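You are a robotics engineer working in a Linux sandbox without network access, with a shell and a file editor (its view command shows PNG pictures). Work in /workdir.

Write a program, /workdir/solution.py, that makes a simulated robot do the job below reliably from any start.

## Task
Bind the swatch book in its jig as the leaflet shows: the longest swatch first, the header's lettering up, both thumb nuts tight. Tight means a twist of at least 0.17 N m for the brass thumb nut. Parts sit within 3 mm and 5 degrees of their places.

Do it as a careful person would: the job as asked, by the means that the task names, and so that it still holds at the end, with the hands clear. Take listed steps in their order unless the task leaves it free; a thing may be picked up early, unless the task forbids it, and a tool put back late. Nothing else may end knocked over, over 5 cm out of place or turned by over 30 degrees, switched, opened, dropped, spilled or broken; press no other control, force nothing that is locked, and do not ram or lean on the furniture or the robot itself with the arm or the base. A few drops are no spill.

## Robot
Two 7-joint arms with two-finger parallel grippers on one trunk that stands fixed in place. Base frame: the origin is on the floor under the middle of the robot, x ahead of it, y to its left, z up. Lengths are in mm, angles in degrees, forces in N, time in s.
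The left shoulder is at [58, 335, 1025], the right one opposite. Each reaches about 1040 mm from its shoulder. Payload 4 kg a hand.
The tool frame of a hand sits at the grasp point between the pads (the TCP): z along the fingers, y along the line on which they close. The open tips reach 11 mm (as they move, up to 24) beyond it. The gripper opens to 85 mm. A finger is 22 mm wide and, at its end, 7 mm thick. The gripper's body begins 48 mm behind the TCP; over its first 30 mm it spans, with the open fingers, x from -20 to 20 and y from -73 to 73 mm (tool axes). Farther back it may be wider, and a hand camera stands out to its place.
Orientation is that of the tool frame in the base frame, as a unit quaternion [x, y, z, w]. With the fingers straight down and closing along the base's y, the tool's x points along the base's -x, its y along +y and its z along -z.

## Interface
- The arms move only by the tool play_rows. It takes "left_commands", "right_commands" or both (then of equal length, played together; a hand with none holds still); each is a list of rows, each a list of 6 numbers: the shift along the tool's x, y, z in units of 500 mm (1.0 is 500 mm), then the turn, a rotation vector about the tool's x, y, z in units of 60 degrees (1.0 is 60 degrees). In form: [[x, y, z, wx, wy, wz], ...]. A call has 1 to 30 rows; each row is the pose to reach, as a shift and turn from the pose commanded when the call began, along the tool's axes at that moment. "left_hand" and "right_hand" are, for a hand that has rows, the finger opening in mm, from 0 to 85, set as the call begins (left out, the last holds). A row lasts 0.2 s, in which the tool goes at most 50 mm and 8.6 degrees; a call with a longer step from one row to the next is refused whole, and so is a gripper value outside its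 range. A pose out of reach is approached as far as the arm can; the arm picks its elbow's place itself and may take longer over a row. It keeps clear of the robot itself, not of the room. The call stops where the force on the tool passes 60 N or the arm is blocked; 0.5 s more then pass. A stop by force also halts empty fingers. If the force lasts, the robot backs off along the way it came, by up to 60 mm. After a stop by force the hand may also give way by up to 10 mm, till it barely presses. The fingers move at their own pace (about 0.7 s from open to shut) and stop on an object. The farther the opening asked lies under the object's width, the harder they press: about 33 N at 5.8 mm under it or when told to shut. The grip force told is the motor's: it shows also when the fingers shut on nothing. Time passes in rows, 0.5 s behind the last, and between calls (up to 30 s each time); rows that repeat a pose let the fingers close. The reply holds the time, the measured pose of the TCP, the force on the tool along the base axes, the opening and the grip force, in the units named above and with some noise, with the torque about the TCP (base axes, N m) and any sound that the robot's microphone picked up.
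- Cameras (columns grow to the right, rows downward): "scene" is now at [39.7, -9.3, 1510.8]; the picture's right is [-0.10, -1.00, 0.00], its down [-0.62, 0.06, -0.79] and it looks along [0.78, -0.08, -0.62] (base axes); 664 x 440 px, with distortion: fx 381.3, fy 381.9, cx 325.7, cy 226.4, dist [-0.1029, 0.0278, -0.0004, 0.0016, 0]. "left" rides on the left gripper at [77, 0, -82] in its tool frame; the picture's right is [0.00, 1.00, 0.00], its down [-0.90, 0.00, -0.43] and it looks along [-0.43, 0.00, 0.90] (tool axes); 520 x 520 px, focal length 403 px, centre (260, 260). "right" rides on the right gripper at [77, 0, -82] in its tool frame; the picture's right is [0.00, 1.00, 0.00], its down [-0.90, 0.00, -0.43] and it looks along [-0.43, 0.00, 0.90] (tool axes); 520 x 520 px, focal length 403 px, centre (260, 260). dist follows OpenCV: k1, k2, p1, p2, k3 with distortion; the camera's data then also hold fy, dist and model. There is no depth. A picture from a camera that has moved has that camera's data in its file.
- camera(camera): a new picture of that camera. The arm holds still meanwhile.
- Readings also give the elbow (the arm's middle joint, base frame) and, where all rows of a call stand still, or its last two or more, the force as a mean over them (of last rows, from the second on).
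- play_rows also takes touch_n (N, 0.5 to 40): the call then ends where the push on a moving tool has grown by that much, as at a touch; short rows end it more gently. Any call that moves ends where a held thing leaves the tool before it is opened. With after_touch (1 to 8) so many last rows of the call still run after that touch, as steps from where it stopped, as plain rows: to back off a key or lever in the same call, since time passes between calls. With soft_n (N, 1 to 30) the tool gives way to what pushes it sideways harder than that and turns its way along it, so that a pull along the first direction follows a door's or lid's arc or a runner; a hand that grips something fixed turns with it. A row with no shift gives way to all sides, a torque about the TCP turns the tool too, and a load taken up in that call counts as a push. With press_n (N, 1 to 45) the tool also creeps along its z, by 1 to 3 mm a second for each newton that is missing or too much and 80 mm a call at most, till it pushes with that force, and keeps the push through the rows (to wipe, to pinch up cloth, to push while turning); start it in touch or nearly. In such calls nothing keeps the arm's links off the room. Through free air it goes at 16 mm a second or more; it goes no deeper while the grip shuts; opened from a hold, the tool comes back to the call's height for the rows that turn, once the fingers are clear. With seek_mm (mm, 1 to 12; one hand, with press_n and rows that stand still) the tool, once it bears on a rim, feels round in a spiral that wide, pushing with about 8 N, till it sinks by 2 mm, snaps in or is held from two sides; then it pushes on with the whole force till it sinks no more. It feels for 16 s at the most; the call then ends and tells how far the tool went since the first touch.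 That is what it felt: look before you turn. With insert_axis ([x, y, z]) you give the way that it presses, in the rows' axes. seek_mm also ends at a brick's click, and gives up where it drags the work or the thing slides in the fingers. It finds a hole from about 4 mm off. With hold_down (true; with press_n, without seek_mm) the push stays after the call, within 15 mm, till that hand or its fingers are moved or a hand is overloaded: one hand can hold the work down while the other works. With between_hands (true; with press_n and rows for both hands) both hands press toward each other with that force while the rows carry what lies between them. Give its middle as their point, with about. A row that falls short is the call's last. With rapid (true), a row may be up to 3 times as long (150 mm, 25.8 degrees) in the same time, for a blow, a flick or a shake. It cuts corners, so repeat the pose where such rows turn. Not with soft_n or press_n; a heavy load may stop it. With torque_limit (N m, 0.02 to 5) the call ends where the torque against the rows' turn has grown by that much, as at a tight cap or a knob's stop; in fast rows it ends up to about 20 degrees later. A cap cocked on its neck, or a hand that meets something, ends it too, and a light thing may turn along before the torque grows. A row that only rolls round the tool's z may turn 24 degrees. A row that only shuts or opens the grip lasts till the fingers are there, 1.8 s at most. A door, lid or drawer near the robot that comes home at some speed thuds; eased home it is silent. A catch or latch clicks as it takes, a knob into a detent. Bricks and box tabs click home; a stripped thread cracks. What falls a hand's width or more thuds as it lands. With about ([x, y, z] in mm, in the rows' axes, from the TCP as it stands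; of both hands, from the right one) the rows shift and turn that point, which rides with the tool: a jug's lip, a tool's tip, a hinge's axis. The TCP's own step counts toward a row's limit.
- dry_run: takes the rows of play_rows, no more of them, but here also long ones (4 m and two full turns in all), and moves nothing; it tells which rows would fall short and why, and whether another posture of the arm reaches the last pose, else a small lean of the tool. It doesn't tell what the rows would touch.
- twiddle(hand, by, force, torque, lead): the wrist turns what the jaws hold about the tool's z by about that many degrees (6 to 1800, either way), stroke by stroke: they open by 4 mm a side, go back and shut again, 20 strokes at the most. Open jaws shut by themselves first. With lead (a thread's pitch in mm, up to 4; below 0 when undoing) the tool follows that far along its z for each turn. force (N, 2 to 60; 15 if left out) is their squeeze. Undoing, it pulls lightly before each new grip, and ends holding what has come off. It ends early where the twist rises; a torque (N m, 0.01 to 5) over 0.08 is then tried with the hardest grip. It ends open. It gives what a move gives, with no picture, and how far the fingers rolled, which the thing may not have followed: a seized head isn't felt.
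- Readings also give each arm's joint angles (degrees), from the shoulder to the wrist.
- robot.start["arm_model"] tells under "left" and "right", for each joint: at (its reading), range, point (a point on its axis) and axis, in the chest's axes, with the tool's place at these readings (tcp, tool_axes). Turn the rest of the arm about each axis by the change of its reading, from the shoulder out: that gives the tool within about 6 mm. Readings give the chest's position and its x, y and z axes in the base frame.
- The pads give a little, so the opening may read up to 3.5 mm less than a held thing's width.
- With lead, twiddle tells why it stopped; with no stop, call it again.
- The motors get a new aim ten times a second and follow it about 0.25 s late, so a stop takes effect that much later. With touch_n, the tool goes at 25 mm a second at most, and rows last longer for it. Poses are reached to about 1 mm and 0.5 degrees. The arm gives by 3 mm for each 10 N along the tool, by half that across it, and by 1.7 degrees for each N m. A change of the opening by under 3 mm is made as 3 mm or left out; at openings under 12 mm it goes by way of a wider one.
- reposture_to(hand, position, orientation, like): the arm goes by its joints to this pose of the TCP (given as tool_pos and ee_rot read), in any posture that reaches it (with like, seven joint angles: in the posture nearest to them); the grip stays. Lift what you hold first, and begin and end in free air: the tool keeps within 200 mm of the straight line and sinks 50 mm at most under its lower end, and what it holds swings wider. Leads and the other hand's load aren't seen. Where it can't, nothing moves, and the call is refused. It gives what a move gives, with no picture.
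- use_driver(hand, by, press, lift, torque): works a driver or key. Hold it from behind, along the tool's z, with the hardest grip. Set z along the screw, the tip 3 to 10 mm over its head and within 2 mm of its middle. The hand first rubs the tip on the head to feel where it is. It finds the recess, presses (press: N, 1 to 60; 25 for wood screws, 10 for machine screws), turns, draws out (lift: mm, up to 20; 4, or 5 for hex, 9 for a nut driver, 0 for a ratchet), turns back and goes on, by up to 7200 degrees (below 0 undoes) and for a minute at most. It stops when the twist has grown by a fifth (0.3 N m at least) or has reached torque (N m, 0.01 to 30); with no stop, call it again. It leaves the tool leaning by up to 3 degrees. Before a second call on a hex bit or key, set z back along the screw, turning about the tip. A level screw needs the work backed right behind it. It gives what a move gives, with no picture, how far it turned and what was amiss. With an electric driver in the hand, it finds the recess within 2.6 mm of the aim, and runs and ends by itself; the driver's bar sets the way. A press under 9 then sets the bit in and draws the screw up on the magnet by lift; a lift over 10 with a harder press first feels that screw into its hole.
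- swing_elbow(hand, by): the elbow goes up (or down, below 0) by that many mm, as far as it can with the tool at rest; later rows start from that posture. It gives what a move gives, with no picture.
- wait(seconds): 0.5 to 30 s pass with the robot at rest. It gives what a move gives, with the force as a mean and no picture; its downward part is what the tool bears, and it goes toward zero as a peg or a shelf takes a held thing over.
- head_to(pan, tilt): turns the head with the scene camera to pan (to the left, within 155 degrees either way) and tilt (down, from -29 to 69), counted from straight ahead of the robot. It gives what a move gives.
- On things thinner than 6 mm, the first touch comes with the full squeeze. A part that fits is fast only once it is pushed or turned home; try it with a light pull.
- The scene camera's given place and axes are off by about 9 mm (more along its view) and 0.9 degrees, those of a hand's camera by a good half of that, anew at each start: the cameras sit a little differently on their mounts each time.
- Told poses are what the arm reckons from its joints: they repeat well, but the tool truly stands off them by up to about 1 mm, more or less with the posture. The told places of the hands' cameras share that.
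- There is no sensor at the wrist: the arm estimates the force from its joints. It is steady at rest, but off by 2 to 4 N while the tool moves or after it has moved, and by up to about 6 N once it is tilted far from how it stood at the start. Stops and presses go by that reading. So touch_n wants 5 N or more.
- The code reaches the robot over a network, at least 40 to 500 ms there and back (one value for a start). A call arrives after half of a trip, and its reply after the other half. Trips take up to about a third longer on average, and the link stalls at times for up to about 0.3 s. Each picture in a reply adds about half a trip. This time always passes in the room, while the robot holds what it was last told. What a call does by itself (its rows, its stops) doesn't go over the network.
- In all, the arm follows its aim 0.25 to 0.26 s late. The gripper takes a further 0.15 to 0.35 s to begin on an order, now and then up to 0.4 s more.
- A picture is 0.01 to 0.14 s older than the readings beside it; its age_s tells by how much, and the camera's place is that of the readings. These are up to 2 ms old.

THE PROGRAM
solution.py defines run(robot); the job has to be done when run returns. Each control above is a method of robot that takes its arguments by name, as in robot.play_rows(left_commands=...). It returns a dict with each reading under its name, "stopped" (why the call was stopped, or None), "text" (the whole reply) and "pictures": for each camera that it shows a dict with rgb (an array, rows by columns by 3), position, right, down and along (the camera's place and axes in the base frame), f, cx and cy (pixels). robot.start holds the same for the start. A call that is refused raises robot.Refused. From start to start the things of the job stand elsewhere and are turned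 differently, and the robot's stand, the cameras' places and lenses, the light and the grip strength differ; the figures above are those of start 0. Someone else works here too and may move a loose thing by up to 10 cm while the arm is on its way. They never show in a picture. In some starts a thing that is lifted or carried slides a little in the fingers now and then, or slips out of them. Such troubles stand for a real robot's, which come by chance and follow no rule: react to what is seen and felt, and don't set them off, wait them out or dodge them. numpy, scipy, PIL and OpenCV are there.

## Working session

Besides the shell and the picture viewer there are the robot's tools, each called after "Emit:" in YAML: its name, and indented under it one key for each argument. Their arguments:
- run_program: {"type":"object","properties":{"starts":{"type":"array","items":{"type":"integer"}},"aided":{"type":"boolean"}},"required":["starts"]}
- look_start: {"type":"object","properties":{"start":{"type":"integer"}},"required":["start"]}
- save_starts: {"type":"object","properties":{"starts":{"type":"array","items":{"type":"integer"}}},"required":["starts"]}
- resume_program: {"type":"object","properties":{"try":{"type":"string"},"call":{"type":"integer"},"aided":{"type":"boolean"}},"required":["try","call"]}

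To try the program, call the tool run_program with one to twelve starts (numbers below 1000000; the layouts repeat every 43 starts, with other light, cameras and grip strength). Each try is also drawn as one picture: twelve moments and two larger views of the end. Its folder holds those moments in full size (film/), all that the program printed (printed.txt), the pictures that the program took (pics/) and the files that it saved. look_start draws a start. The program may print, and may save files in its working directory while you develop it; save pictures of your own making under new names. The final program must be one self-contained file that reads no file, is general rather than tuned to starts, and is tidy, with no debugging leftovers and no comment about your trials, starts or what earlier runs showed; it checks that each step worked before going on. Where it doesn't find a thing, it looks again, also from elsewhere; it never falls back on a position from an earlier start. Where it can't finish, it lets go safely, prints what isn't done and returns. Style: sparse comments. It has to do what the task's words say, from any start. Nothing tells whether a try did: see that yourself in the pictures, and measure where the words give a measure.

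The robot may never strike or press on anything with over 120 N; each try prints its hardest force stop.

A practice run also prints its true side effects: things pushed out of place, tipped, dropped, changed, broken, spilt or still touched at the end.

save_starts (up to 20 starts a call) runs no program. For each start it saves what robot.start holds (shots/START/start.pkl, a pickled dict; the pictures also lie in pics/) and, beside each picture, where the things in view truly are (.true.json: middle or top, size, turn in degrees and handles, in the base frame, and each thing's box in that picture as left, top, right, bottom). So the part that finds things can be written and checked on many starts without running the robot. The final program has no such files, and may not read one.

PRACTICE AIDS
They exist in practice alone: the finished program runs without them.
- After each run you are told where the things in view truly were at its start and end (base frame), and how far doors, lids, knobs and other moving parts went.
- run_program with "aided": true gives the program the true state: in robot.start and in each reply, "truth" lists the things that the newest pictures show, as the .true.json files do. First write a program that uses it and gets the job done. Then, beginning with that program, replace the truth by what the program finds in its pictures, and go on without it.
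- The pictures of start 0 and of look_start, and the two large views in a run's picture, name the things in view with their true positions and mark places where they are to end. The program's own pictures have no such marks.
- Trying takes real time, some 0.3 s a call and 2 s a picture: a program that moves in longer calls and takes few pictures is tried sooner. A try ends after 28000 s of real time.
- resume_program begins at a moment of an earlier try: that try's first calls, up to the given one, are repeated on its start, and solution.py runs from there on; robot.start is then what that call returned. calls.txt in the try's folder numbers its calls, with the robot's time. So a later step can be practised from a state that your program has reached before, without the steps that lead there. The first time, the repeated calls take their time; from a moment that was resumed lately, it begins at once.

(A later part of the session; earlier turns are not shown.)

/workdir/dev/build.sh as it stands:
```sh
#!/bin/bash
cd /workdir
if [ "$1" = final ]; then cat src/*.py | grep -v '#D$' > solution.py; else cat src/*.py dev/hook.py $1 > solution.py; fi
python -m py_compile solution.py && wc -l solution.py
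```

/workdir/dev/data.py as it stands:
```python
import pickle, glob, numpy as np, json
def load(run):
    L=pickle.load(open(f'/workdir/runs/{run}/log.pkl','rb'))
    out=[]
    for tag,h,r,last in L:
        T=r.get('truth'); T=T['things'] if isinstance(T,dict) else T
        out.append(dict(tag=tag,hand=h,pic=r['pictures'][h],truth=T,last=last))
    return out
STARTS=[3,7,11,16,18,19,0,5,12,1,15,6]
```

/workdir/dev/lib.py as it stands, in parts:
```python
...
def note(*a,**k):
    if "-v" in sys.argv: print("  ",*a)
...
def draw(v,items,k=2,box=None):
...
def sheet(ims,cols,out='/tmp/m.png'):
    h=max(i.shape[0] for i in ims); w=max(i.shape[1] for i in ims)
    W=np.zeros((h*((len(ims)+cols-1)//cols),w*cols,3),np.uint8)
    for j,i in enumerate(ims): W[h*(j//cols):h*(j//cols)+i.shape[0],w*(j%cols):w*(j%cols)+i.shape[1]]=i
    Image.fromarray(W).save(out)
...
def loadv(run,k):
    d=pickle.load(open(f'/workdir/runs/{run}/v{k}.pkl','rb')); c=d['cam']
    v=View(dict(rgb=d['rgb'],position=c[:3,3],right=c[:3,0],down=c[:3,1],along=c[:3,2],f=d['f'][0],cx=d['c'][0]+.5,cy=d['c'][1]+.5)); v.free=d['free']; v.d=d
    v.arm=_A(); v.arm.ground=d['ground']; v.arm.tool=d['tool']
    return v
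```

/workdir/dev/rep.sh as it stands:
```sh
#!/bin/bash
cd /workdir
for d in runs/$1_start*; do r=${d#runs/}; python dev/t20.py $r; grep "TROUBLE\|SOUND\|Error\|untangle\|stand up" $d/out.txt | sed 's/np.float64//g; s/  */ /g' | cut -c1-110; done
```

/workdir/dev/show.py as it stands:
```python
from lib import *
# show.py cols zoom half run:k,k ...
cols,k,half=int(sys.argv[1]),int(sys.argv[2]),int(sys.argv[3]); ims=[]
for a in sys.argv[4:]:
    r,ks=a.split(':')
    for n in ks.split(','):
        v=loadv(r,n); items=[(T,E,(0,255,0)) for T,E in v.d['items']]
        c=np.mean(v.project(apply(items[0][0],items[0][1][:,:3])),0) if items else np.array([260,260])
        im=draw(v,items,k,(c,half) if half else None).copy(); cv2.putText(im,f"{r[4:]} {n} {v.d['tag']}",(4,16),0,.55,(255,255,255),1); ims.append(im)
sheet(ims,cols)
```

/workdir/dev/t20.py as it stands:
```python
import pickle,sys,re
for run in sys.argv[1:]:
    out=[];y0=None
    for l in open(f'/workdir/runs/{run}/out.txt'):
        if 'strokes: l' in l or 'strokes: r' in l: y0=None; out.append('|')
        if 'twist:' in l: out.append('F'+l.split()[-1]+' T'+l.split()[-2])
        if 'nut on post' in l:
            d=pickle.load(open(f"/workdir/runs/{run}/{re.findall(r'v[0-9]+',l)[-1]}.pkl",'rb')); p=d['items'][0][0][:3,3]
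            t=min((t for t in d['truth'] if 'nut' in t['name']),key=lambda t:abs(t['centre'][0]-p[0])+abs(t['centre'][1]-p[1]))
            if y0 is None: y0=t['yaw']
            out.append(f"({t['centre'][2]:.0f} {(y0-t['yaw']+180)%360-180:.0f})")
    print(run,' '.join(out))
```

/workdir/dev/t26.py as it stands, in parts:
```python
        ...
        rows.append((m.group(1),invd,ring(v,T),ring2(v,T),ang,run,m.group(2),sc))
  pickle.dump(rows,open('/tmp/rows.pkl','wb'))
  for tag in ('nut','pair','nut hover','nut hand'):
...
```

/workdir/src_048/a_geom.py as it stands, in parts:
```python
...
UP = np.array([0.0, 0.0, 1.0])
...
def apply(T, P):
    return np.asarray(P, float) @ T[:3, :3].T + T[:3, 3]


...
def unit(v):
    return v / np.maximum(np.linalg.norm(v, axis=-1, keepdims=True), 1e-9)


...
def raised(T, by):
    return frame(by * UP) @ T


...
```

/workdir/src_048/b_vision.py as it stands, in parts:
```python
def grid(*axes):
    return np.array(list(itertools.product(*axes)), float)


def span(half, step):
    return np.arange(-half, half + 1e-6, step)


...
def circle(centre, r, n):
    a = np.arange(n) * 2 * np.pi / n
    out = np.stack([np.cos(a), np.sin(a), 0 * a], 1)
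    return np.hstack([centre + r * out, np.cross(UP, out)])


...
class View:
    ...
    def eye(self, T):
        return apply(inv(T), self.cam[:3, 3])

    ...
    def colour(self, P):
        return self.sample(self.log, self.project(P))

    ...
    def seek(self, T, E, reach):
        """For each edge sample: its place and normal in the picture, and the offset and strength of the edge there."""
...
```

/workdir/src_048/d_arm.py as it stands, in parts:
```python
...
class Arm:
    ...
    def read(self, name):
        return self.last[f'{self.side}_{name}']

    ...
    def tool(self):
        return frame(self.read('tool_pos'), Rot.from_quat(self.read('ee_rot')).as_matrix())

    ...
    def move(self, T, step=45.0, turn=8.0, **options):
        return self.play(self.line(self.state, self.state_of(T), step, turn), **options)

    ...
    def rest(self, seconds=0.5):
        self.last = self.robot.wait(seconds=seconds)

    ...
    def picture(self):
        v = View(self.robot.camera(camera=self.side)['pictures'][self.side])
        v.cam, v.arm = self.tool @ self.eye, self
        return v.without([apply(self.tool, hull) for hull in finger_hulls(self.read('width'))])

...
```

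Emit:
run_program:
  starts: [461,470,504,513,547,642]
  aided: true

```text
start 461: the program ran to its end; ended at 1686 s after 813 calls; force stops 0; side effects: none; picture: runs/052_start461/film.png
truly, at the start (base frame, mm): blue linen swatch middle [750.0, 295.0, 763.0], turned 180.0 degrees; cream linen swatch middle [750.0, -165.0, 763.0], turned 180.0 degrees; red linen swatch middle [750.0, 205.0, 763.0], turned 180.0 degrees; yellow linen swatch middle [750.0, -255.0, 763.0], turned 180.0 degrees; walnut header middle [670.0, 70.0, 764.0], turned -90.0 degrees; brass thumb nut middle [591.0, -64.0, 752.0], turned 83.0 degrees; brass thumb nut middle [569.0, -125.0, 747.0], turned -78.0 degrees
truly, at the end (base frame, mm): blue linen swatch middle [780.0, 29.0, 763.0], turned -91.0 degrees; cream linen swatch middle [780.0, 46.0, 769.0], turned -91.0 degrees; red linen swatch middle [780.0, 64.0, 775.0], turned -91.0 degrees; yellow linen swatch middle [780.0, 82.0, 781.0], turned -90.0 degrees; walnut header middle [781.0, 97.0, 788.0], turned -91.0 degrees; brass thumb nut middle [781.0, 67.0, 800.0], turned -25.0 degrees; brass thumb nut middle [781.0, 124.0, 800.0], turned -171.0 degrees
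The swatch book is bound; the nuts hold against about 0.17 and 0.21 N m.
The fingers slip too soon to confirm 0.17 N m by feel.

start 470: the program ran to its end; ended at 1675 s after 918 calls; force stops 0; side effects: none; picture: runs/052_start470/film.png
truly, at the start (base frame, mm): blue linen swatch middle [650.0, 95.0, 763.0], turned 180.0 degrees; cream linen swatch middle [650.0, -365.0, 763.0], turned 180.0 degrees; red linen swatch middle [650.0, 5.0, 763.0], turned 180.0 degrees; yellow linen swatch middle [650.0, -455.0, 763.0], turned 180.0 degrees; walnut header middle [570.0, -130.0, 764.0], turned -90.0 degrees; brass thumb nut middle [466.0, -250.0, 747.0], turned -33.0 degrees; brass thumb nut middle [657.0, -530.0, 750.0], turned 7.0 degrees; binding jig middle [650.0, -180.0, 750.0], turned -90.0 degrees; swatch book back middle [680.0, -180.0, 778.0], turned -90.0 degrees
truly, at the end (base frame, mm): blue linen swatch middle [680.0, -171.0, 763.0], turned -91.0 degrees; cream linen swatch middle [681.0, -153.0, 769.0], turned -91.0 degrees; red linen swatch middle [681.0, -136.0, 775.0], turned -91.0 degrees; yellow linen swatch middle [681.0, -118.0, 781.0], turned -90.0 degrees; walnut header middle [681.0, -103.0, 788.0], turned -90.0 degrees; brass thumb nut middle [681.0, -75.0, 800.0], turned -153.0 degrees; brass thumb nut middle [681.0, -132.0, 800.0], turned 41.0 degrees; seat foam middle [830.0, 500.0, 772.0]; bare seat pad middle [830.0, 500.0, 747.0], turned -94.0 degrees
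The swatch book is bound; the nuts hold against about 0.25 and 0.25 N m.

start 504: the program ran to its end; ended at 1589 s after 795 calls; force stops 0; side effects: none; picture: runs/052_start504/film.png
truly, at the start (base frame, mm): blue linen swatch middle [750.0, 295.0, 763.0], turned -180.0 degrees; cream linen swatch middle [750.0, -165.0, 763.0], turned -180.0 degrees; red linen swatch middle [750.0, 205.0, 763.0], turned -180.0 degrees; yellow linen swatch middle [750.0, -255.0, 763.0], turned -180.0 degrees; walnut header middle [670.0, 70.0, 764.0], turned -90.0 degrees; brass thumb nut middle [591.0, -64.0, 752.0], turned 83.0 degrees; brass thumb nut middle [569.0, -125.0, 747.0], turned -78.0 degrees; binding jig middle [750.0, 20.0, 750.0], turned -90.0 degrees
truly, at the end (base frame, mm): blue linen swatch middle [779.0, 28.0, 763.0], turned -91.0 degrees; cream linen swatch middle [779.0, 46.0, 769.0], turned -91.0 degrees; red linen swatch middle [779.0, 63.0, 775.0], turned -91.0 degrees; yellow linen swatch middle [779.0, 81.0, 781.0], turned -90.0 degrees; walnut header middle [780.0, 96.0, 788.0], turned -91.0 degrees; brass thumb nut middle [780.0, 124.0, 800.0], turned 77.0 degrees; brass thumb nut middle [780.0, 67.0, 800.0], turned 166.0 degrees
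The swatch book is bound; the nuts hold against about 0.28 and 0.32 N m.

start 513: the program ran to its end; ended at 1442 s after 715 calls; force stops 0; side effects: none; picture: runs/052_start513/film.png
truly, at the start (base frame, mm): blue linen swatch middle [650.0, 95.0, 763.0], turned -180.0 degrees; cream linen swatch middle [650.0, -365.0, 763.0], turned -180.0 degrees; red linen swatch middle [650.0, 5.0, 763.0], turned -180.0 degrees; yellow linen swatch middle [650.0, -455.0, 763.0], turned -180.0 degrees; walnut header middle [570.0, -130.0, 764.0], turned -90.0 degrees; brass thumb nut middle [466.0, -250.0, 747.0], turned -33.0 degrees; brass thumb nut middle [657.0, -530.0, 750.0], turned 7.0 degrees; binding jig middle [650.0, -180.0, 750.0], turned -90.0 degrees; swatch book back middle [680.0, -180.0, 778.0], turned -90.0 degrees
truly, at the end (base frame, mm): blue linen swatch middle [680.0, -170.0, 763.0], turned -91.0 degrees; cream linen swatch middle [681.0, -153.0, 769.0], turned -90.0 degrees; red linen swatch middle [680.0, -136.0, 775.0], turned -91.0 degrees; yellow linen swatch middle [680.0, -118.0, 781.0], turned -90.0 degrees; walnut header middle [681.0, -103.0, 788.0], turned -90.0 degrees; brass thumb nut middle [681.0, -75.0, 800.0], turned -93.0 degrees; brass thumb nut middle [681.0, -132.0, 800.0], turned 37.0 degrees; seat foam middle [830.0, 500.0, 772.0]; bare seat pad middle [830.0, 500.0, 747.0], turned -94.0 degrees
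The swatch book is bound; the nuts hold against about 0.45 and 0.42 N m.

start 547: the program ran to its end; ended at 572 s after 260 calls; force stops 0; side effects: none; picture: runs/052_start547/film.png
truly, at the start (base frame, mm): blue linen swatch middle [750.0, 295.0, 763.0], turned 180.0 degrees; cream linen swatch middle [750.0, -165.0, 763.0], turned 180.0 degrees; red linen swatch middle [750.0, 205.0, 763.0], turned 180.0 degrees; yellow linen swatch middle [750.0, -255.0, 763.0], turned 180.0 degrees; walnut header middle [670.0, 70.0, 764.0], turned -90.0 degrees; brass thumb nut middle [591.0, -64.0, 752.0], turned 83.0 degrees; brass thumb nut middle [569.0, -125.0, 747.0], turned -78.0 degrees; binding jig middle [750.0, 20.0, 750.0], turned -90.0 degrees; swatch book back middle [780.0, 20.0, 778.0], turned -90.0 degrees
truly, at the end (base frame, mm): blue linen swatch middle [737.0, 19.0, 761.0], turned -91.0 degrees; cream linen swatch middle [750.0, -165.0, 763.0], turned 180.0 degrees; red linen swatch middle [750.0, 205.0, 763.0], turned 180.0 degrees; yellow linen swatch middle [750.0, -255.0, 763.0], turned 180.0 degrees; walnut header middle [670.0, 70.0, 764.0], turned -90.0 degrees; brass thumb nut middle [591.0, -64.0, 752.0], turned 83.0 degrees; brass thumb nut middle [569.0, -125.0, 747.0], turned -78.0 degrees
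Not done: lay the 225 mm swatch, lay the 190 mm swatch, lay the 155 mm swatch, lay the 120 mm swatch, lay the header, tighten nut 1, tighten nut 2 (it is out of reach).

start 642: the program ran to its end; ended at 1399 s after 746 calls; force stops 0; side effects: none; picture: runs/052_start642/film.png
truly, at the start (base frame, mm): blue linen swatch middle [650.0, 95.0, 763.0], turned 180.0 degrees; cream linen swatch middle [650.0, -365.0, 763.0], turned 180.0 degrees; red linen swatch middle [650.0, 5.0, 763.0], turned 180.0 degrees; yellow linen swatch middle [650.0, -455.0, 763.0], turned 180.0 degrees; walnut header middle [570.0, -130.0, 764.0], turned -90.0 degrees; brass thumb nut middle [466.0, -250.0, 747.0], turned -33.0 degrees; brass thumb nut middle [657.0, -530.0, 750.0], turned 7.0 degrees; binding jig middle [650.0, -180.0, 750.0], turned -90.0 degrees; swatch book back middle [680.0, -180.0, 778.0], turned -90.0 degrees
truly, at the end (base frame, mm): blue linen swatch middle [680.0, -170.0, 763.0], turned -90.0 degrees; cream linen swatch middle [680.0, -154.0, 769.0], turned -90.0 degrees; red linen swatch middle [681.0, -136.0, 775.0], turned -91.0 degrees; yellow linen swatch middle [680.0, -117.0, 781.0], turned -91.0 degrees; walnut header middle [681.0, -103.0, 788.0], turned -91.0 degrees; brass thumb nut middle [681.0, -75.0, 800.0], turned -157.0 degrees; brass thumb nut middle [680.0, -132.0, 800.0], turned 23.0 degrees; loose thread middle [517.0, 524.0, 741.0]; seat foam middle [830.0, 500.0, 772.0]; bare seat pad middle [830.0, 500.0, 747.0], turned -94.0 degrees
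The swatch book is bound; the nuts hold against about 0.34 and 0.35 N m.
```

```bash
cd /workdir; dev/rep.sh 052; sed 's/np.float64//g; s/  */ /g' runs/052_start547/out.txt | grep -v "swing\|swung" | cut -c1-260 | head -70
```

```text
052_start461 | (806 0) F29.70 T0.18 F29.50 T0.15 (800 19) (800 19) | (806 0) F31.10 T0.22 F29.90 T0.19 (800 25) (800 25)
8 t28 SOUND key: taken 
10 t36 SOUND key: left_mean force [0.26, -1.69, -0.71]
10 t36 SOUND key: right_mean force [0.04, -0.06, -1.48]
46 t84 SOUND key: every row is in reach 
57 t113 SOUND key: stopped in row 11 (left hand) the force on the tool changed by as much as was asked; the co
233 t370 stand up: left [583.51 -64.75 770.33 -0.02 35. -0. ] [528.05 -26.77 768.49 -37.33 -21.27 -0. ] 38
260 t429 TROUBLE: it is no longer where it was
290 t472 stand up: right [ 557.49 -116.18 763.91 -40. 60. 0. ] [534.53 -51.08 769.81 30.43 -25. -0. ] 38
314 t528 stand up: left [509.21 -68.04 763.7 30.73 60. 0. ] [521.25 -71.76 767.68 -80.36 -25. 0. ] 38
052_start470 | (806 0) F36.20 T0.30 F35.60 T0.21 (800 37) (800 37) | (806 0) F36.00 T0.27 F35.30 T0.23 (800 37) (800 37)
7 t19 SOUND key: taken 
10 t28 SOUND key: left_mean force [2.07, 1.25, 0.34]
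10 t28 SOUND key: right_mean force [0.02, 0.62, -0.97]
44 t66 SOUND key: every row is in reach 
210 t271 stand up: right [ 455.64 -239.56 763.7 -50. 60. 0. ] [432.52 -8.67 769.23 40.79 -25. 0. ] 38
219 t297 SOUND key: stopped in row 4 (right hand) the held thing left the tool; the commanded pose is now the 
219 t297 TROUBLE: it slipped out of the fingers
260 t360 stand up: right [ 454.78 -240.17 762.53 -50. 60. 0. ] [431.41 -9.62 768.7 40.79 -25. 0. ] 38
270 t387 SOUND key: stopped in row 13 (right hand) the held thing left the tool; the commanded pose is now the
270 t387 TROUBLE: it slipped out of the fingers
308 t446 stand up: right [ 425.67 -163.07 763.28 90. 60. 0. ] [431.41 -9.62 768.7 40.79 -25. 0. ] 38
333 t500 stand up: left [410.44 -24.13 769.82 40.86 45. 0. ] [427.81 -28.72 767.21 -44.28 -25. 0. ] 38
594 t1034 TROUBLE: the nut is upside down
649 t1125 TROUBLE: the nut is upside down
052_start504 | (806 0) F38.50 T0.32 F36.90 T0.25 (800 38) (800 38) | (806 0) F38.20 T0.31 F36.80 T0.33 (800 58) (800 58)
8 t22 SOUND key: taken 
10 t30 SOUND key: left_mean force [1.06, -0.19, -0.15]
10 t30 SOUND key: right_mean force [-1.45, 1.97, 0.38]
46 t79 SOUND key: every row is in reach 
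57 t109 SOUND key: stopped in row 10 (left hand) the force on the tool changed by as much as was asked; the co
149 t256 SOUND key: stopped in row 8 (right hand) the force on the tool changed by as much as was asked; the c
284 t448 stand up: left [585.52 -64.95 770.94 -0.14 30. 0. ] [529.7 -29.12 767.24 -37.39 -25. -0. ] 38
525 t978 stand up: right [ 558.1 -116.41 761.83 -40. 60. 0. ] [532.58 -11.95 768.3 33.96 -25. 0. ] 38
549 t1035 stand up: left [509.4 -28.21 763.54 31.68 60. -0. ] [528.54 -28.23 766.71 -37.39 -25. -0. ] 38
052_start513 | (806 0) F37.30 T0.53 F38.70 T0.36 (800 37) (800 36) | (806 0) F37.30 T0.44 F38.90 T0.39 (800 41) (800 41)
6 t17 SOUND key: taken 
9 t27 SOUND key: left_mean force [0.36, -0.01, 0.04]
9 t27 SOUND key: right_mean force [-0.32, -1.3, -0.35]
43 t72 SOUND key: every row is in reach 
206 t313 stand up: right [ 456.48 -239.48 762.57 -50. 60. 0. ] [432.17 -9.05 767.73 40.79 -25. 0. ] 38
215 t342 SOUND key: stopped in row 4 (right hand) the held thing left the tool; the commanded pose is now the 
215 t342 TROUBLE: it slipped out of the fingers
247 t392 stand up: right [ 462.89 -264.39 762. 80. 60. -0. ] [431.06 -10.01 767.2 40.79 -25. 0. ] 38
270 t445 stand up: left [410.64 -23.2 769.99 40.17 45. 0. ] [428.58 -28.14 766.24 -44.19 -25. 0. ] 38
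052_start547 
8 t22 SOUND key: taken 
10 t30 SOUND key: left_mean force [0.09, 0.15, 1.48]
10 t30 SOUND key: right_mean force [1.51, -0.57, 0.48]
46 t77 SOUND key: every row is in reach 
57 t106 SOUND key: stopped in row 10 (left hand) the force on the tool changed by as much as was asked; the co
73 t138 SOUND key: stopped in row 14 (right hand) the held thing left the tool; the commanded pose is now the 
73 t138 TROUBLE: it slipped out of the fingers
100 t181 TROUBLE: it is out of reach
122 t232 TROUBLE: it is out of reach
144 t286 TROUBLE: it is out of reach
167 t336 TROUBLE: it is out of reach
189 t399 TROUBLE: it is out of reach
211 t449 TROUBLE: it is out of reach
234 t502 TROUBLE: it is out of reach
256 t549 TROUBLE: it is out of reach
052_start642 | (806 0) F37.20 T0.37 F36.90 T0.32 (800 33) (800 32) | (806 0) F37.40 T0.33 F37.50 T0.36 (800 38) (800 38)
8 t21 SOUND key: taken 
11 t31 SOUND key: left_mean force [-0.17, -0.32, -0.03]
11 t31 SOUND key: right_mean force [-1.34, 0.4, 0.0]
45 t71 SOUND key: every row is in reach 
211 t292 stand up: right [ 456.66 -238.86 762.96 -50. 60. 0. ] [432.8 -9.23 768.36 40.71 -25. -0. ] 38
222 t324 SOUND key: stopped in row 4 (right hand) the held thing left the tool; the commanded pose is now the 
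222 t324 TROUBLE: it slipped out of the fingers
252 t370 stand up: right [ 445.88 -230.74 762.11 -50. 60. 0. ] [432.8 -9.23 768.36 40.71 -25. -0. ] 38
275 t424 stand up: left [412.86 -24.86 767.54 40.31 50. -0. ] [429.19 -28.27 766.86 -44.14 -25. 0. ] 38
285 t443 SOUND key: stopped in row 4 (left hand) the held thing left the tool; the commanded pose is now the m
285 t443 TROUBLE: it slipped out of the fingers
8 t22 SOUND key: taken 
10 t30 SOUND key: left_mean force [0.09, 0.15, 1.48]
10 t30 SOUND key: right_mean force [1.51, -0.57, 0.48]
39 t66 back: 0.91 0.86
45 t77 posts: [-1.05 0.16 1.77 -0. 0. -0.27] 760.09 0.77 [v1]
45 t77 survey: [749.64 19.76 752.09 -0. 0. 90.09] [779.32 96.34 760.09 -0. 0. 89.88] {91: ([671.1 , 69.51, 767.34, 0. , -0. , 89.92]), 155: ([781.41, 204.43, 764.86, 0. , 0. , -0.04]), 225: ([816.31, 294.69, 765.53, 0. , 0. , 0.01]), 190: ([ 799.45, -165.24, 7
46 t77 SOUND key: every row is in reach 
46 t77 dry: every row is in reach
48 t86 hover: 225 mm swatch [ 0.41 0.18 -0.22 -0. -0. -0. ] 1.00 [v2]
57 t106 SOUND key: stopped in row 10 (left hand) the force on the tool changed by as much as was asked; the commanded pose now lies on the row's line
57 t106 stop: left ["stopped in row 10 (left hand): the force on the tool changed by as much as was asked; the commanded pose now lies on the row's line, as far along as the tool got"]
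63 t118 dry: every row is in reach
63 t118 plan: 225 mm swatch right [-63.07 0. 17.76] [ 0. 35. -0.] 4.01 12.31
67 t127 hover: 225 mm swatch [-0.06 -0.8 -0.8 -0. -0. -0.11] 1.00 [v3]
73 t138 SOUND key: stopped in row 14 (right hand) the held thing left the tool; the commanded pose is now the measured one
73 t138 stop: right ['stopped in row 14 (right hand): the held thing left the tool; the commanded pose is now the measured one']
73 t138 TROUBLE: it slipped out of the fingers
100 t181 survey: [749.64 19.76 752.09 -0. 0. 90.09] [779.32 96.34 760.09 -0. 0. 89.88] {91: ([671.18, 69.24, 769.21, 0. , -0. , 90.17]), 155: ([781.34, 204.41, 766.02, -0. , 0. , -0.03]), 225: ([736.74, 86.07, 763.39, 0. , -0. , 89.66]), 120: ([ 764.96, -254.8
100 t181 TROUBLE: it is out of reach
122 t232 survey: [749.64 19.76 752.09 -0. 0. 90.09] [779.32 96.34 760.09 -0. 0. 89.88] {91: ([671.03, 68.86, 766.57, 0. , -0. , 90. ]), 155: ([781.52, 204.55, 765.14, -0. , 0. , -0.07]), 225: ([736.35, 85.78, 763.59, 0. , -0. , 89.8 ]), 120: ([ 764.73, -255.27
122 t232 TROUBLE: it is out of reach
144 t286 survey: [749.64 19.76 752.09 -0. 0. 90.09] [779.32 96.34 760.09 -0. 0. 89.88] {91: ([670.86, 69.47, 766.79, 0. , -0. , 90.03]), 155: ([781.33, 205.1 , 765.29, -0. , 0. , 0.01]), 225: ([736.57, 85.52, 764.58, -1.84, -3.53, 89.69]), 120: ([ 764.57, -255
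144 t286 TROUBLE: it is out of reach
167 t336 survey: [749.64 19.76 752.09 -0. 0. 90.09] [779.32 96.34 760.09 -0. 0. 89.88] {91: ([671.31, 69.37, 768.68, 0. , 0. , -89.78]), 155: ([781.31, 204.62, 765.49, -0. , 0. , 0.02]), 225: ([736.46, 85.47, 764.5 , 0. , -0. , 89.91]), 120: ([ 764.85, -254.55
167 t336 TROUBLE: it is out of reach
189 t399 survey: [749.64 19.76 752.09 -0. 0. 90.09] [779.32 96.34 760.09 -0. 0. 89.88] {91: ([671.21, 69.6 , 768.72, 0. , -0. , 90.16]), 155: ([781.28, 204.95, 765.11, -0. , 0. , -0.06]), 225: ([736.24, 86.07, 764.1 , 0. , -0. , 89.87]), 120: ([ 764.64, -255.2
189 t399 TROUBLE: it is out of reach
211 t449 survey: [749.64 19.76 752.09 -0. 0. 90.09] [779.32 96.34 760.09 -0. 0. 89.88] {91: ([671.1 , 69.68, 768.79, 0. , -0. , 90.22]), 155: ([781.04, 205.01, 765.62, -0. , 0. , 0.09]), 225: ([737.35, 86.57, 762.88, 0. , -0. , 89.59]), 120: ([ 764.26, -254.86
211 t449 TROUBLE: it is out of reach
234 t502 survey: [749.64 19.76 752.09 -0. 0. 90.09] [779.32 96.34 760.09 -0. 0. 89.88] {155: ([780.87, 205.34, 764.79, -0. , 0. , -0.02]), 225: ([736.04, 85.82, 760.62, 0. , -0. , 89.68]), 91: ([670.85, 70.05, 768.9 , 0. , -0. , 90.25]), 190: ([ 799.78, -165.1
234 t502 TROUBLE: it is out of reach
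256 t549 survey: [749.64 19.76 752.09 -0. 0. 90.09] [779.32 96.34 760.09 -0. 0. 89.88] {91: ([671.17, 69.14, 768.12, 0. , 0. , 89.98]), 155: ([781.23, 204.59, 764.83, -0. , 0. , -0.06]), 225: ([736.78, 85.99, 764.45, 0. , -0. , 89.71]), 120: ([ 764.61, -255.09
256 t549 TROUBLE: it is out of reach
```

View /workdir/runs/052_start547/film.png

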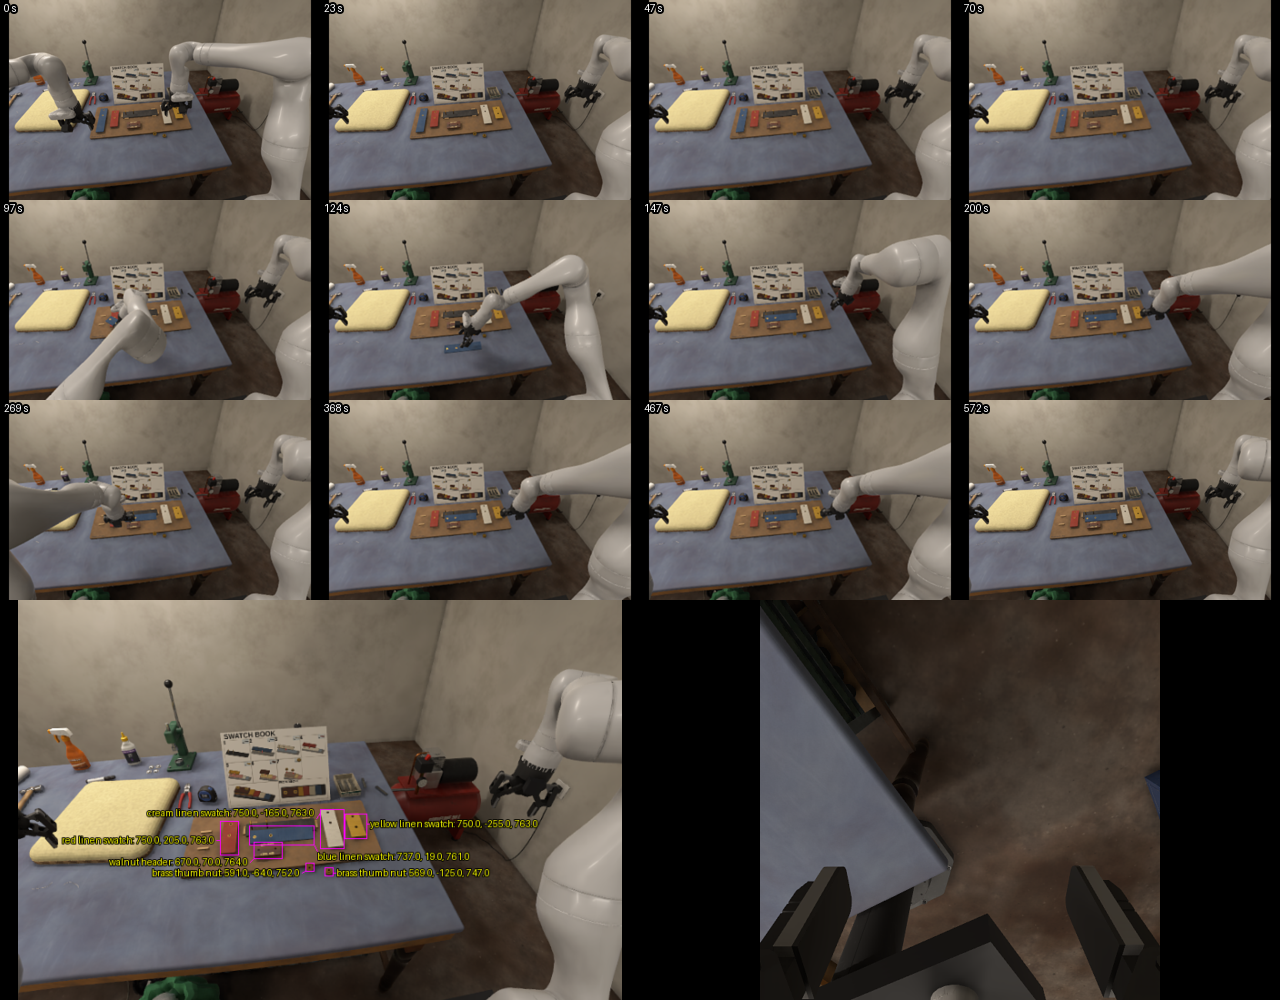

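```bash
cd /workdir; f() { sed 's/np.float64//g; s/  */ /g' runs/$1/out.txt | grep -v "swing\|swung\|SOUND\|survey\|dry" | awk -v a=$2 -v b=$3 '$1>=a && $1<=b' | cut -c1-200; }; f 052_start470 200 345; echo; f 052_start470 570 700; echo; f 052_start642 205 330; sed -n 209,221p runs/052_start470/calls.txt
```

```text
200 t260 lowered: [ 0.69 0.16 0.35 -0.17 -0.11 -0.19] [-0.1, 0.6, 0.2]
205 t265 seated: header [-0.05 -0.56 -0.03 -0.04 0.26 0.26] 0.95 1.00 [v31]
209 t271 nut: (([ 465.07, -250.8 , 744.64]), (176.86943783682452)) 0.63 [v32]
210 t271 stand up: right [ 455.64 -239.56 763.7 -50. 60. 0. ] [432.52 -8.67 769.23 40.79 -25. 0. ] 38
214 t290 nut hover: [-0.18 1.46 -0.07] 0.69 [v33]
219 t297 stop: right ['stopped in row 4 (right hand): the held thing left the tool; the commanded pose is now the measured one']
219 t297 TROUBLE: it slipped out of the fingers
251 t346 nut: (([700.97, -95.79, 794.06]), (91.12543072231176)) 0.14 [v34]
255 t353 nut: (([ 660.19, -109.65, 798.81]), (94.18441753230613)) 0.05 [v35]
259 t360 nut: (([ 463.96, -251.11, 744.97]), (174.05687217914885)) 0.54 [v36]
260 t360 stand up: right [ 454.78 -240.17 762.53 -50. 60. 0. ] [431.41 -9.62 768.7 40.79 -25. 0. ] 38
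264 t377 nut hover: [-0.22 1.09 -0.29] 0.52 [v37]
270 t387 stop: right ['stopped in row 13 (right hand): the held thing left the tool; the commanded pose is now the measured one']
270 t387 TROUBLE: it slipped out of the fingers
299 t433 nut: (([700.75, -95.75, 792.71]), (90.05403201988908)) 0.15 [v38]
303 t439 nut: (([ 660.16, -109.35, 800.41]), (94.56087237018215)) 0.08 [v39]
307 t446 nut: (([ 425.67, -148.79, 745.72]), (178.5849803090236)) 0.60 [v40]
308 t446 stand up: right [ 425.67 -163.07 763.28 90. 60. 0. ] [431.41 -9.62 768.7 40.79 -25. 0. ] 38
313 t463 nut hover: [ 0.43 -0.74 -0.2 ] 0.61 [v41]
329 t490 nut: (([417.43, -18.09, 753.52]), (88.91521844496361)) 0.61 [v42]
333 t500 stand up: left [410.44 -24.13 769.82 40.86 45. 0. ] [427.81 -28.72 767.21 -44.28 -25. 0. ] 38
337 t508 nut hover: [-0.33 0.79 -1.1 ] 0.52 [v43]

576 t1001 nut on post: [-0.92 -0.06 40.23] 0.91 0.84 [v53]
581 t1011 nut: (([ 656.38, -531.52, 751.39]), (28.118059564908684)) 0.67 [v54]
582 t1011 nut plan: right [ 656.37 -531.67 767.83 -92.87 5. -0. ] [ 672.65 -128.93 823.21 -22.26 33.12 0. ] 38
585 t1020 nut hover: [ 0.53 0.92 -0.38] 0.63 [v55]
594 t1034 nut hand: [-0.21 -0.08 -0.68 0.01 -3.95 0. ] 0.93 [v56]
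594 t1034 TROUBLE: the nut is upside down
628 t1090 nut: (([ 659.86, -106.54, 799.32]), (95.05105978590983)) 0.11 [v57]
633 t1100 nut: (([ 657.04, -531.17, 750.59]), (29.211634953836402)) 0.69 [v58]
634 t1100 nut plan: right [ 657.04 -531.31 767.03 -88.68 5. 0. ] [ 672.4 -128.82 823.06 -22.26 34.21 0. ] 38
637 t1108 nut hover: [ 0.27 0.86 -0.39] 0.67 [v59]
646 t1123 nut hand: [ 0.37 0.04 0.5 -0. 0.47 0. ] 0.84 [v60]
649 t1125 nut hand: [ 0.22 0.03 1.06 -0.01 -3.32 -0. ] 0.87 [v61]
649 t1125 TROUBLE: the nut is upside down
683 t1183 nut: (([ 659.76, -104.48, 800.08]), (94.32073534948951)) 0.11 [v62]
687 t1190 nut: (([700.43, -98.1 , 789.85]), (93.31162896868378)) 0.13 [v63]
691 t1197 nut: (([682.04, -57.94, 786.44]), (83.92652457524406)) 0.05 [v64]
696 t1206 nut: (([ 657.38, -531.07, 751.11]), (28.711891383983723)) 0.69 [v65]
697 t1206 nut plan: right [ 657.38 -531.21 767.55 -88.98 5. 0. ] [ 672.51 -128.87 823.13 -22.26 33.71 0. ] 38
700 t1214 nut hover: [ 0.37 0.96 -0.39] 0.66 [v66]

206 t285 seated: header [ 0.01 0.12 -0. -0.02 0.15 -0.22] 0.98 1.00 [v31]
210 t292 nut: (([ 465.84, -249.8 , 745.4 ]), (177.96600586230733)) 0.65 [v32]
211 t292 stand up: right [ 456.66 -238.86 762.96 -50. 60. 0. ] [432.8 -9.23 768.36 40.71 -25. -0. ] 38
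215 t312 nut hover: [-0. 0.16 -0.33] 0.57 [v33]
222 t324 stop: right ['stopped in row 4 (right hand): the held thing left the tool; the commanded pose is now the measured one']
222 t324 TROUBLE: it slipped out of the fingers
251 t370 nut: (([ 455.06, -241.68, 744.55]), (178.16190156071556)) 0.64 [v34]
252 t370 stand up: right [ 445.88 -230.74 762.11 -50. 60. 0. ] [432.8 -9.23 768.36 40.71 -25. -0. ] 38
256 t387 nut hover: [-0.08 0.45 -0.17] 0.64 [v35]
272 t416 nut: (([420.97, -17.98, 752.14]), (89.57868319105313)) 0.60 [v36]
275 t424 stand up: left [412.86 -24.86 767.54 40.31 50. -0. ] [429.19 -28.27 766.86 -44.14 -25. 0. ] 38
279 t434 nut hover: [0.37 0.32 0.73] 0.56 [v37]
285 t443 stop: left ['stopped in row 4 (left hand): the held thing left the tool; the commanded pose is now the measured one']
285 t443 TROUBLE: it slipped out of the fingers
312 t482 nut: (([439.62, -1.2 , 748.59]), (1.5625760885324869)) 0.74 [v38]
315 t493 nut plan: left [ 440.67 4.74 767.62 -100. 35. 0. ] [675.02 -71.89 826.64 -33.16 35. -0. ] 38
319 t503 nut hover: [-0.17 0.31 -0.38] 0.81 [v39]
328 t518 nut hand: [-0.39 -0.05 -0.11 -0.02 0.2 0. ] 0.94 [v40]
209 271.4 s camera
210 278.5 s dry_run
211 281.9 s play_rows
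212 285.3 s play_rows
213 290.0 s swing_elbow
214 290.1 s camera
215 291.5 s play_rows
216 293.3 s play_rows
217 294.9 s play_rows
218 296.1 s play_rows
219 297.4 s play_rows
220 298.5 s wait
221 299.5 s wait
```

```bash
cd /workdir/dev; python show.py 4 2 90 052_start470:56,60,61,33,37,41 052_start642:33,35; python - <<'E'
import sys; sys.argv=['x']
from lib import *
for run,ks in (('052_start470',(56,60,61,67,68,69)),):
  for k in ks:
    v=loadv(run,k); T=v.d['items'][0][0]; along=unit(v.eye(T))[2]
    def ring(r,z):
        _,_,off,s=v.seek(T,circle(z*UP,r,48),2); return np.mean(np.sort(s*(abs(off)<1.5))[-16:])
    print(k,v.d['tag'],along,ring(6.9,9),ring(9.7,5))
E
```

```text
56 nut hand 0.9995341801674152 0.11127913 0.054528747
60 nut hand 0.9962887675850058 0.09126316 0.05531799
61 nut hand 0.9993673126968374 0.08859549 0.035154343
67 nut hand 0.9966227049830506 0.08722788 0.046476513
68 nut hand 0.9932971778724823 0.064377114 0.047303494
69 tip 0.9809477158086582 0.24260731 0.028449252
```

View /tmp/m.png

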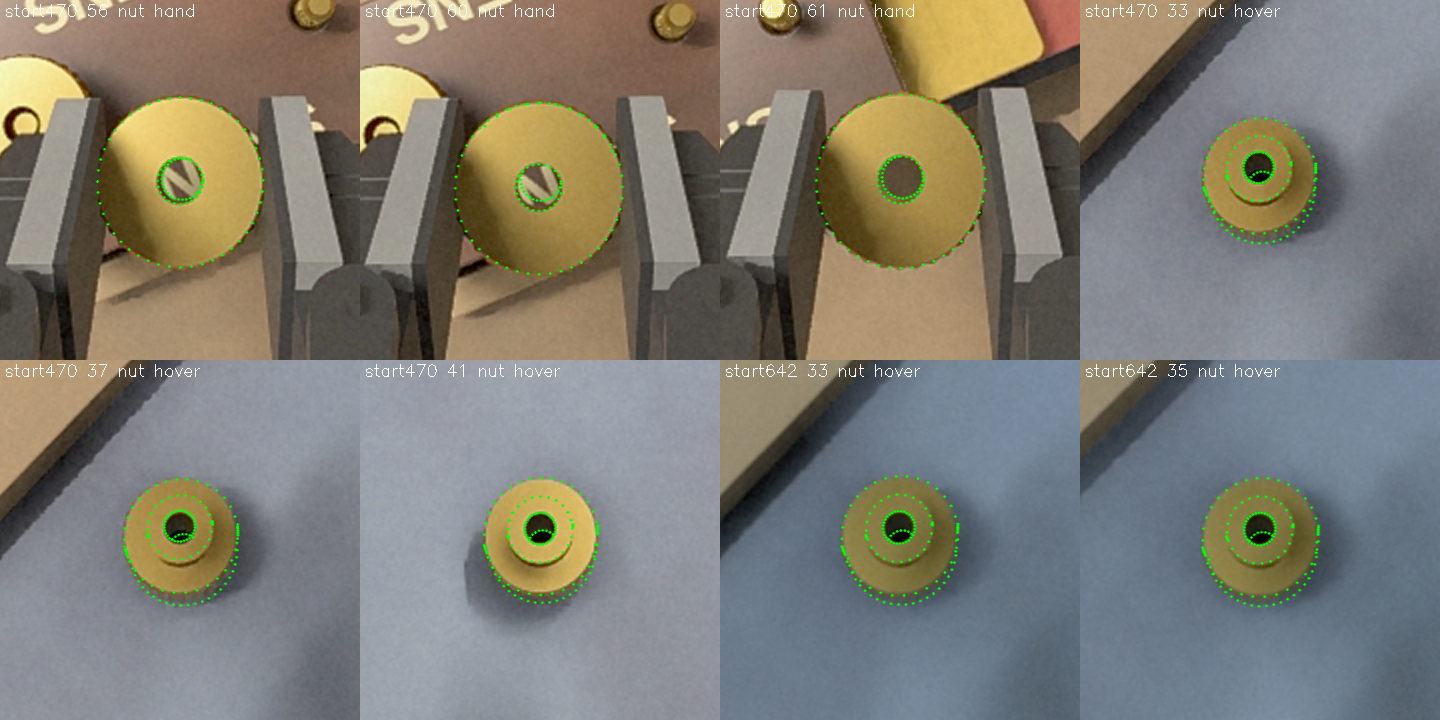

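```bash
cd /workdir; cat > dev/x_look.py <<'E'
def _run(robot):
    st=dict(robot.start); st.update(robot.wait(seconds=0.5)); st['pictures']={s:robot.camera(camera=s)['pictures'][s] for s in ('left','right')}; robot.start=st
    arm=Arm(robot,'right')
    def show(tag):
        v=arm.picture(); note(tag,arm.tool[:3,3],arm.read('width'),arm.read('finger_force'),arm.read('contact_force'),[t['centre'] for t in robot.truth or [] if 'brass' in t['name']][:1],v=v,draw=[])
    show('shut'); arm.rest(2); show('2s')
    arm.move(raised(arm.aim,12),4.0); show('12'); arm.rest(2); show('2s')
    for k in range(4):
        arm.move(raised(arm.aim,20),20.0); show('up')
E
dev/build.sh dev/x_look.py; cd dev; cat > t27.py <<'E'
from lib import *
rows=pickle.load(open('/tmp/rows.pkl','rb'))
import re
for l in open('/workdir/runs/052_start470/out.txt'):
    m=re.search(r' (nut hand): .*\[v(\d+)\]',l)
    if m: rows.append(('nut hand',False,0,0,0,'052_start470',m.group(2),1))
def st(v,T,r,z,n=16,reach=2):
    side=np.sign(v.eye(T)[2]); E=circle(side*z*UP,r,48)
    _,_,off,s=v.seek(T,E,reach)
    return np.mean(np.sort(s*(abs(off)<reach-.5))[-n:])
def sharp(v,T,q,h=0.5):
    side=np.sign(v.eye(T)[2]); U=circle(0*UP,1,48)[:,:3]
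    R=np.array([-3,-1,1,3])[:,None,None]*h
    best=0
    for d in grid(span(0.6,0.3),span(0.6,0.3),[0]):
        a,b,c,e=v.colour(apply(T,d+side*9*UP+(6.9+R)*U)).mean(2)
        s=c-b-(e-c+b-a)/2; s=abs(s+np.roll(s,1)+np.roll(s,-1))/3
        best=max(best,np.percentile(s,q))
    return best
def med(v,T,q):
    side=np.sign(v.eye(T)[2]); E=circle(side*9*UP,6.9,48)
    _,_,off,s=v.seek(T,E,2); return np.percentile(s*(abs(off)<1.5),q)
F=dict(b=lambda v,T:st(v,T,6.9,9)-st(v,T,9.7,5),m50=lambda v,T:med(v,T,50),m60=lambda v,T:med(v,T,60),s50=lambda v,T:sharp(v,T,50),s65=lambda v,T:sharp(v,T,65),s50w=lambda v,T:sharp(v,T,50,.35),s65w=lambda v,T:sharp(v,T,65,.35))
res={}
for tag,i,_,_,ang,run,k,sc in rows:
    if ang>28 or tag!='nut hand': continue
    v=loadv(run,k); T=v.d['items'][0][0]
    for n,f in F.items(): res.setdefault((n,bool(i)),[]).append(f(v,T))
for k in sorted(res): print(k,len(res[k]),[round(float(x),3) for x in np.percentile(res[k],[0,10,50,90,99,100])])
E
python t27.py
```

```text
1722 solution.py
('b', False) 285 [-0.045, -0.022, 0.0, 0.016, 0.037, 0.057]
('b', True) 8 [0.076, 0.078, 0.128, 0.276, 0.303, 0.306]
('m50', False) 285 [0.004, 0.007, 0.012, 0.019, 0.024, 0.027]
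('m50', True) 8 [0.081, 0.081, 0.101, 0.132, 0.137, 0.138]
('m60', False) 285 [0.006, 0.01, 0.015, 0.023, 0.027, 0.029]
('m60', True) 8 [0.088, 0.095, 0.114, 0.151, 0.156, 0.157]
('s50', False) 285 [0.004, 0.007, 0.013, 0.022, 0.032, 0.048]
('s50', True) 8 [0.161, 0.173, 0.191, 0.305, 0.321, 0.323]
('s50w', False) 285 [0.003, 0.005, 0.009, 0.017, 0.025, 0.03]
('s50w', True) 8 [0.106, 0.121, 0.146, 0.219, 0.236, 0.238]
('s65', False) 285 [0.005, 0.01, 0.019, 0.032, 0.043, 0.064]
('s65', True) 8 [0.203, 0.203, 0.238, 0.376, 0.417, 0.422]
('s65w', False) 285 [0.003, 0.007, 0.013, 0.023, 0.032, 0.048]
('s65w', True) 8 [0.144, 0.157, 0.179, 0.283, 0.299, 0.301]
```

Emit:
resume_program:
  try: "052_start470"
  call: 217
  aided: true

```text
start 470: the program ran to its end; ended at 305 s after 13 calls; force stops 0; side effects: none; picture: runs/053_start470/film.png
truly, at the start (base frame, mm): blue linen swatch middle [650.0, 95.0, 763.0], turned 180.0 degrees; cream linen swatch middle [650.0, -365.0, 763.0], turned 180.0 degrees; red linen swatch middle [650.0, 5.0, 763.0], turned 180.0 degrees; yellow linen swatch middle [650.0, -455.0, 763.0], turned 180.0 degrees; walnut header middle [570.0, -130.0, 764.0], turned -90.0 degrees; brass thumb nut middle [466.0, -250.0, 747.0], turned -33.0 degrees; brass thumb nut middle [657.0, -530.0, 750.0], turned 7.0 degrees; binding jig middle [650.0, -180.0, 750.0], turned -90.0 degrees; swatch book back middle [680.0, -180.0, 778.0], turned -90.0 degrees
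truly, at the end (base frame, mm): blue linen swatch middle [680.0, -171.0, 763.0], turned -90.0 degrees; brass thumb nut middle [464.0, -252.0, 747.0], turned -37.0 degrees; brass thumb nut middle [657.0, -530.0, 750.0], turned 7.0 degrees; binding jig middle [650.0, -180.0, 750.0], turned -90.0 degrees; swatch book back middle [680.0, -180.0, 778.0], turned -90.0 degrees; loose thread middle [515.0, 628.0, 741.0]; loose thread middle [517.0, 524.0, 741.0]; blue-striped screwdriver middle [602.0, 826.0, 755.0], turned 25.0 degrees; yellow air stapler trigger middle [364.0, 764.0, 762.0], turned to -0.0 degrees (shut 0.0, open 14.0); yellow air stapler magazine slide middle [315.0, 718.0, 762.0], slid to -0.0 (shut 0.0, open 110.0); yellow air stapler middle [333.0, 781.0, 762.0], turned -82.0 degrees; seat foam middle [830.0, 500.0, 772.0]; bare seat pad middle [830.0, 500.0, 747.0], turned -94.0 degrees
truly, parts that move: yellow air stapler trigger turns from 0 (shut) to 14 (open) degrees: -0 at the start, -0 to -0 on the way, -0 at the end; yellow air stapler magazine slide slides from 0 (shut) to 110 (open) mm: -0 at the start, -0 to -0 on the way, -0 at the end
 File "solution.py", line 731, in move
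    return self.play(self.line(self.state, self.state_of(T), step, turn), **options)
           ~~~~~~~~~^^^^^^^^^^^^^^^^^^^^^^^^^^^^^^^^^^^^^^^^^^^^^^^^^^^^^^^^^^^^^^^^
  File "solution.py", line 720, in play
    raise Trouble(stopped)
<run_path>.Trouble: stopped in row 1 (right hand): the held thing left the tool; the commanded pose is now the measured one
```

```bash
cd /workdir; grep -v SOUND runs/053_start470/out.txt | cut -c1-200 | head; cd dev; python - <<'E'
import sys; sys.argv=['x']
from lib import *
ims=[]
for k in range(1,5):
    try: v=loadv('053_start470',k)
    except FileNotFoundError: break
    ims.append(draw(v,[],2,(np.array([260,340]),100)))
sheet(ims,4)
E
```

```text
4 t296 shut: [ 455.5 -238.4  763.4] 24.80 20.80 [0.2, 0.4, 2.0] [[466.0, -250.0, 747.0]] [v1]
6 t299 2s: [ 455.5 -238.4  763.4] 24.80 21.20 [0.2, 0.5, 1.9] [[466.0, -250.0, 747.0]] [v2]
8 t300 12: [ 455.3 -238.4  775.8] 24.80 21.20 [0.8, 0.4, 1.5] [[465.0, -251.0, 759.0]] [v3]
10 t303 2s: [ 455.4 -238.2  775.5] 24.80 21.30 [0.7, 0.4, 1.4] [[465.0, -250.0, 759.0]] [v4]
12 t304 up: [ 455.4 -239.   796.1] 22.40 1.60 [0.0, 1.0, 0.9] [[464.0, -252.0, 747.0]] [v5]
13 t304 stop: right ['stopped in row 1 (right hand): the held thing left the tool; the commanded pose is now the measured one']
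Traceback (most recent call last):
  File "solution.py", line 1711, in run
    try: _run(_N['robot'])
         ~~~~^^^^^^^^^^^^^
```

View /tmp/m.png

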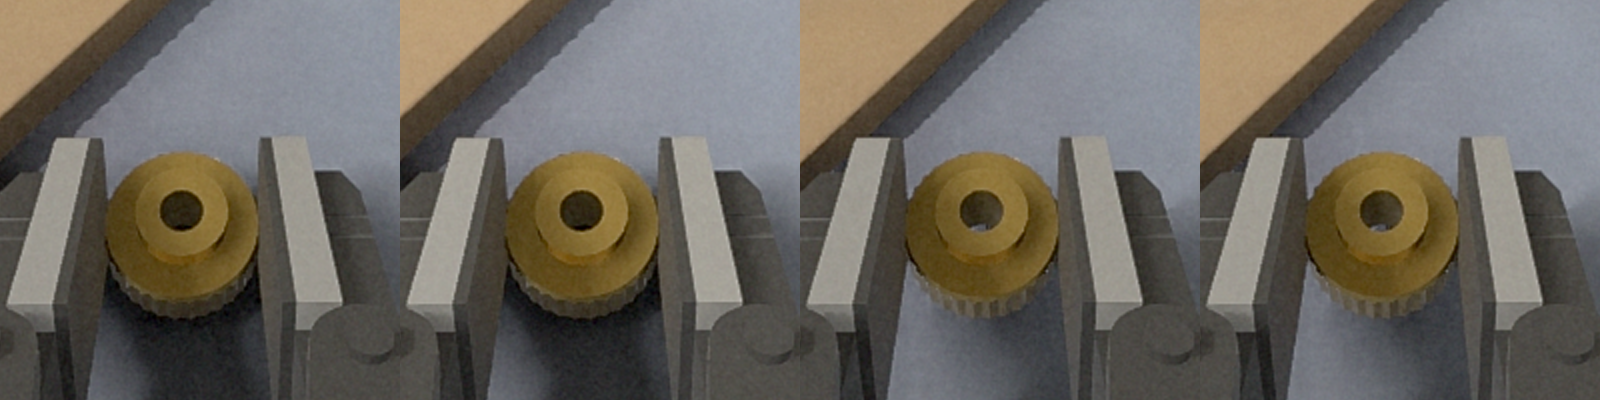

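```bash
cd /workdir/dev; sed -i "s/if ang>28 or tag!='nut hand': continue/if ang>28 or tag=='nut hand': continue/; s/^F=dict(.*/F=dict(m50=lambda v,T:med(v,T,50),m60=lambda v,T:med(v,T,60),m70=lambda v,T:med(v,T,70),s50w=lambda v,T:sharp(v,T,50,.35))/" t27.py; python t27.py; sed -i "s/if ang>28 or tag=='nut hand': continue/if ang>28 or tag!='nut hand': continue/" t27.py; python t27.py
```

```text
('m50', False) 192 [0.004, 0.006, 0.009, 0.018, 0.022, 0.026]
('m50', True) 32 [0.029, 0.031, 0.06, 0.093, 0.138, 0.14]
('m60', False) 192 [0.005, 0.007, 0.011, 0.021, 0.025, 0.03]
('m60', True) 32 [0.035, 0.048, 0.079, 0.121, 0.177, 0.187]
('m70', False) 192 [0.006, 0.008, 0.012, 0.023, 0.03, 0.035]
('m70', True) 32 [0.054, 0.09, 0.125, 0.169, 0.24, 0.266]
('s50w', False) 192 [0.002, 0.002, 0.004, 0.009, 0.015, 0.022]
('s50w', True) 32 [0.015, 0.017, 0.029, 0.046, 0.079, 0.081]
('m50', False) 285 [0.004, 0.007, 0.012, 0.019, 0.024, 0.027]
('m50', True) 8 [0.081, 0.081, 0.101, 0.132, 0.137, 0.138]
('m60', False) 285 [0.006, 0.01, 0.015, 0.023, 0.027, 0.029]
('m60', True) 8 [0.088, 0.095, 0.114, 0.151, 0.156, 0.157]
('m70', False) 285 [0.008, 0.012, 0.018, 0.028, 0.033, 0.037]
('m70', True) 8 [0.1, 0.103, 0.129, 0.205, 0.224, 0.226]
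('s50w', False) 285 [0.003, 0.005, 0.009, 0.017, 0.025, 0.03]
('s50w', True) 8 [0.106, 0.121, 0.146, 0.219, 0.236, 0.238]
```

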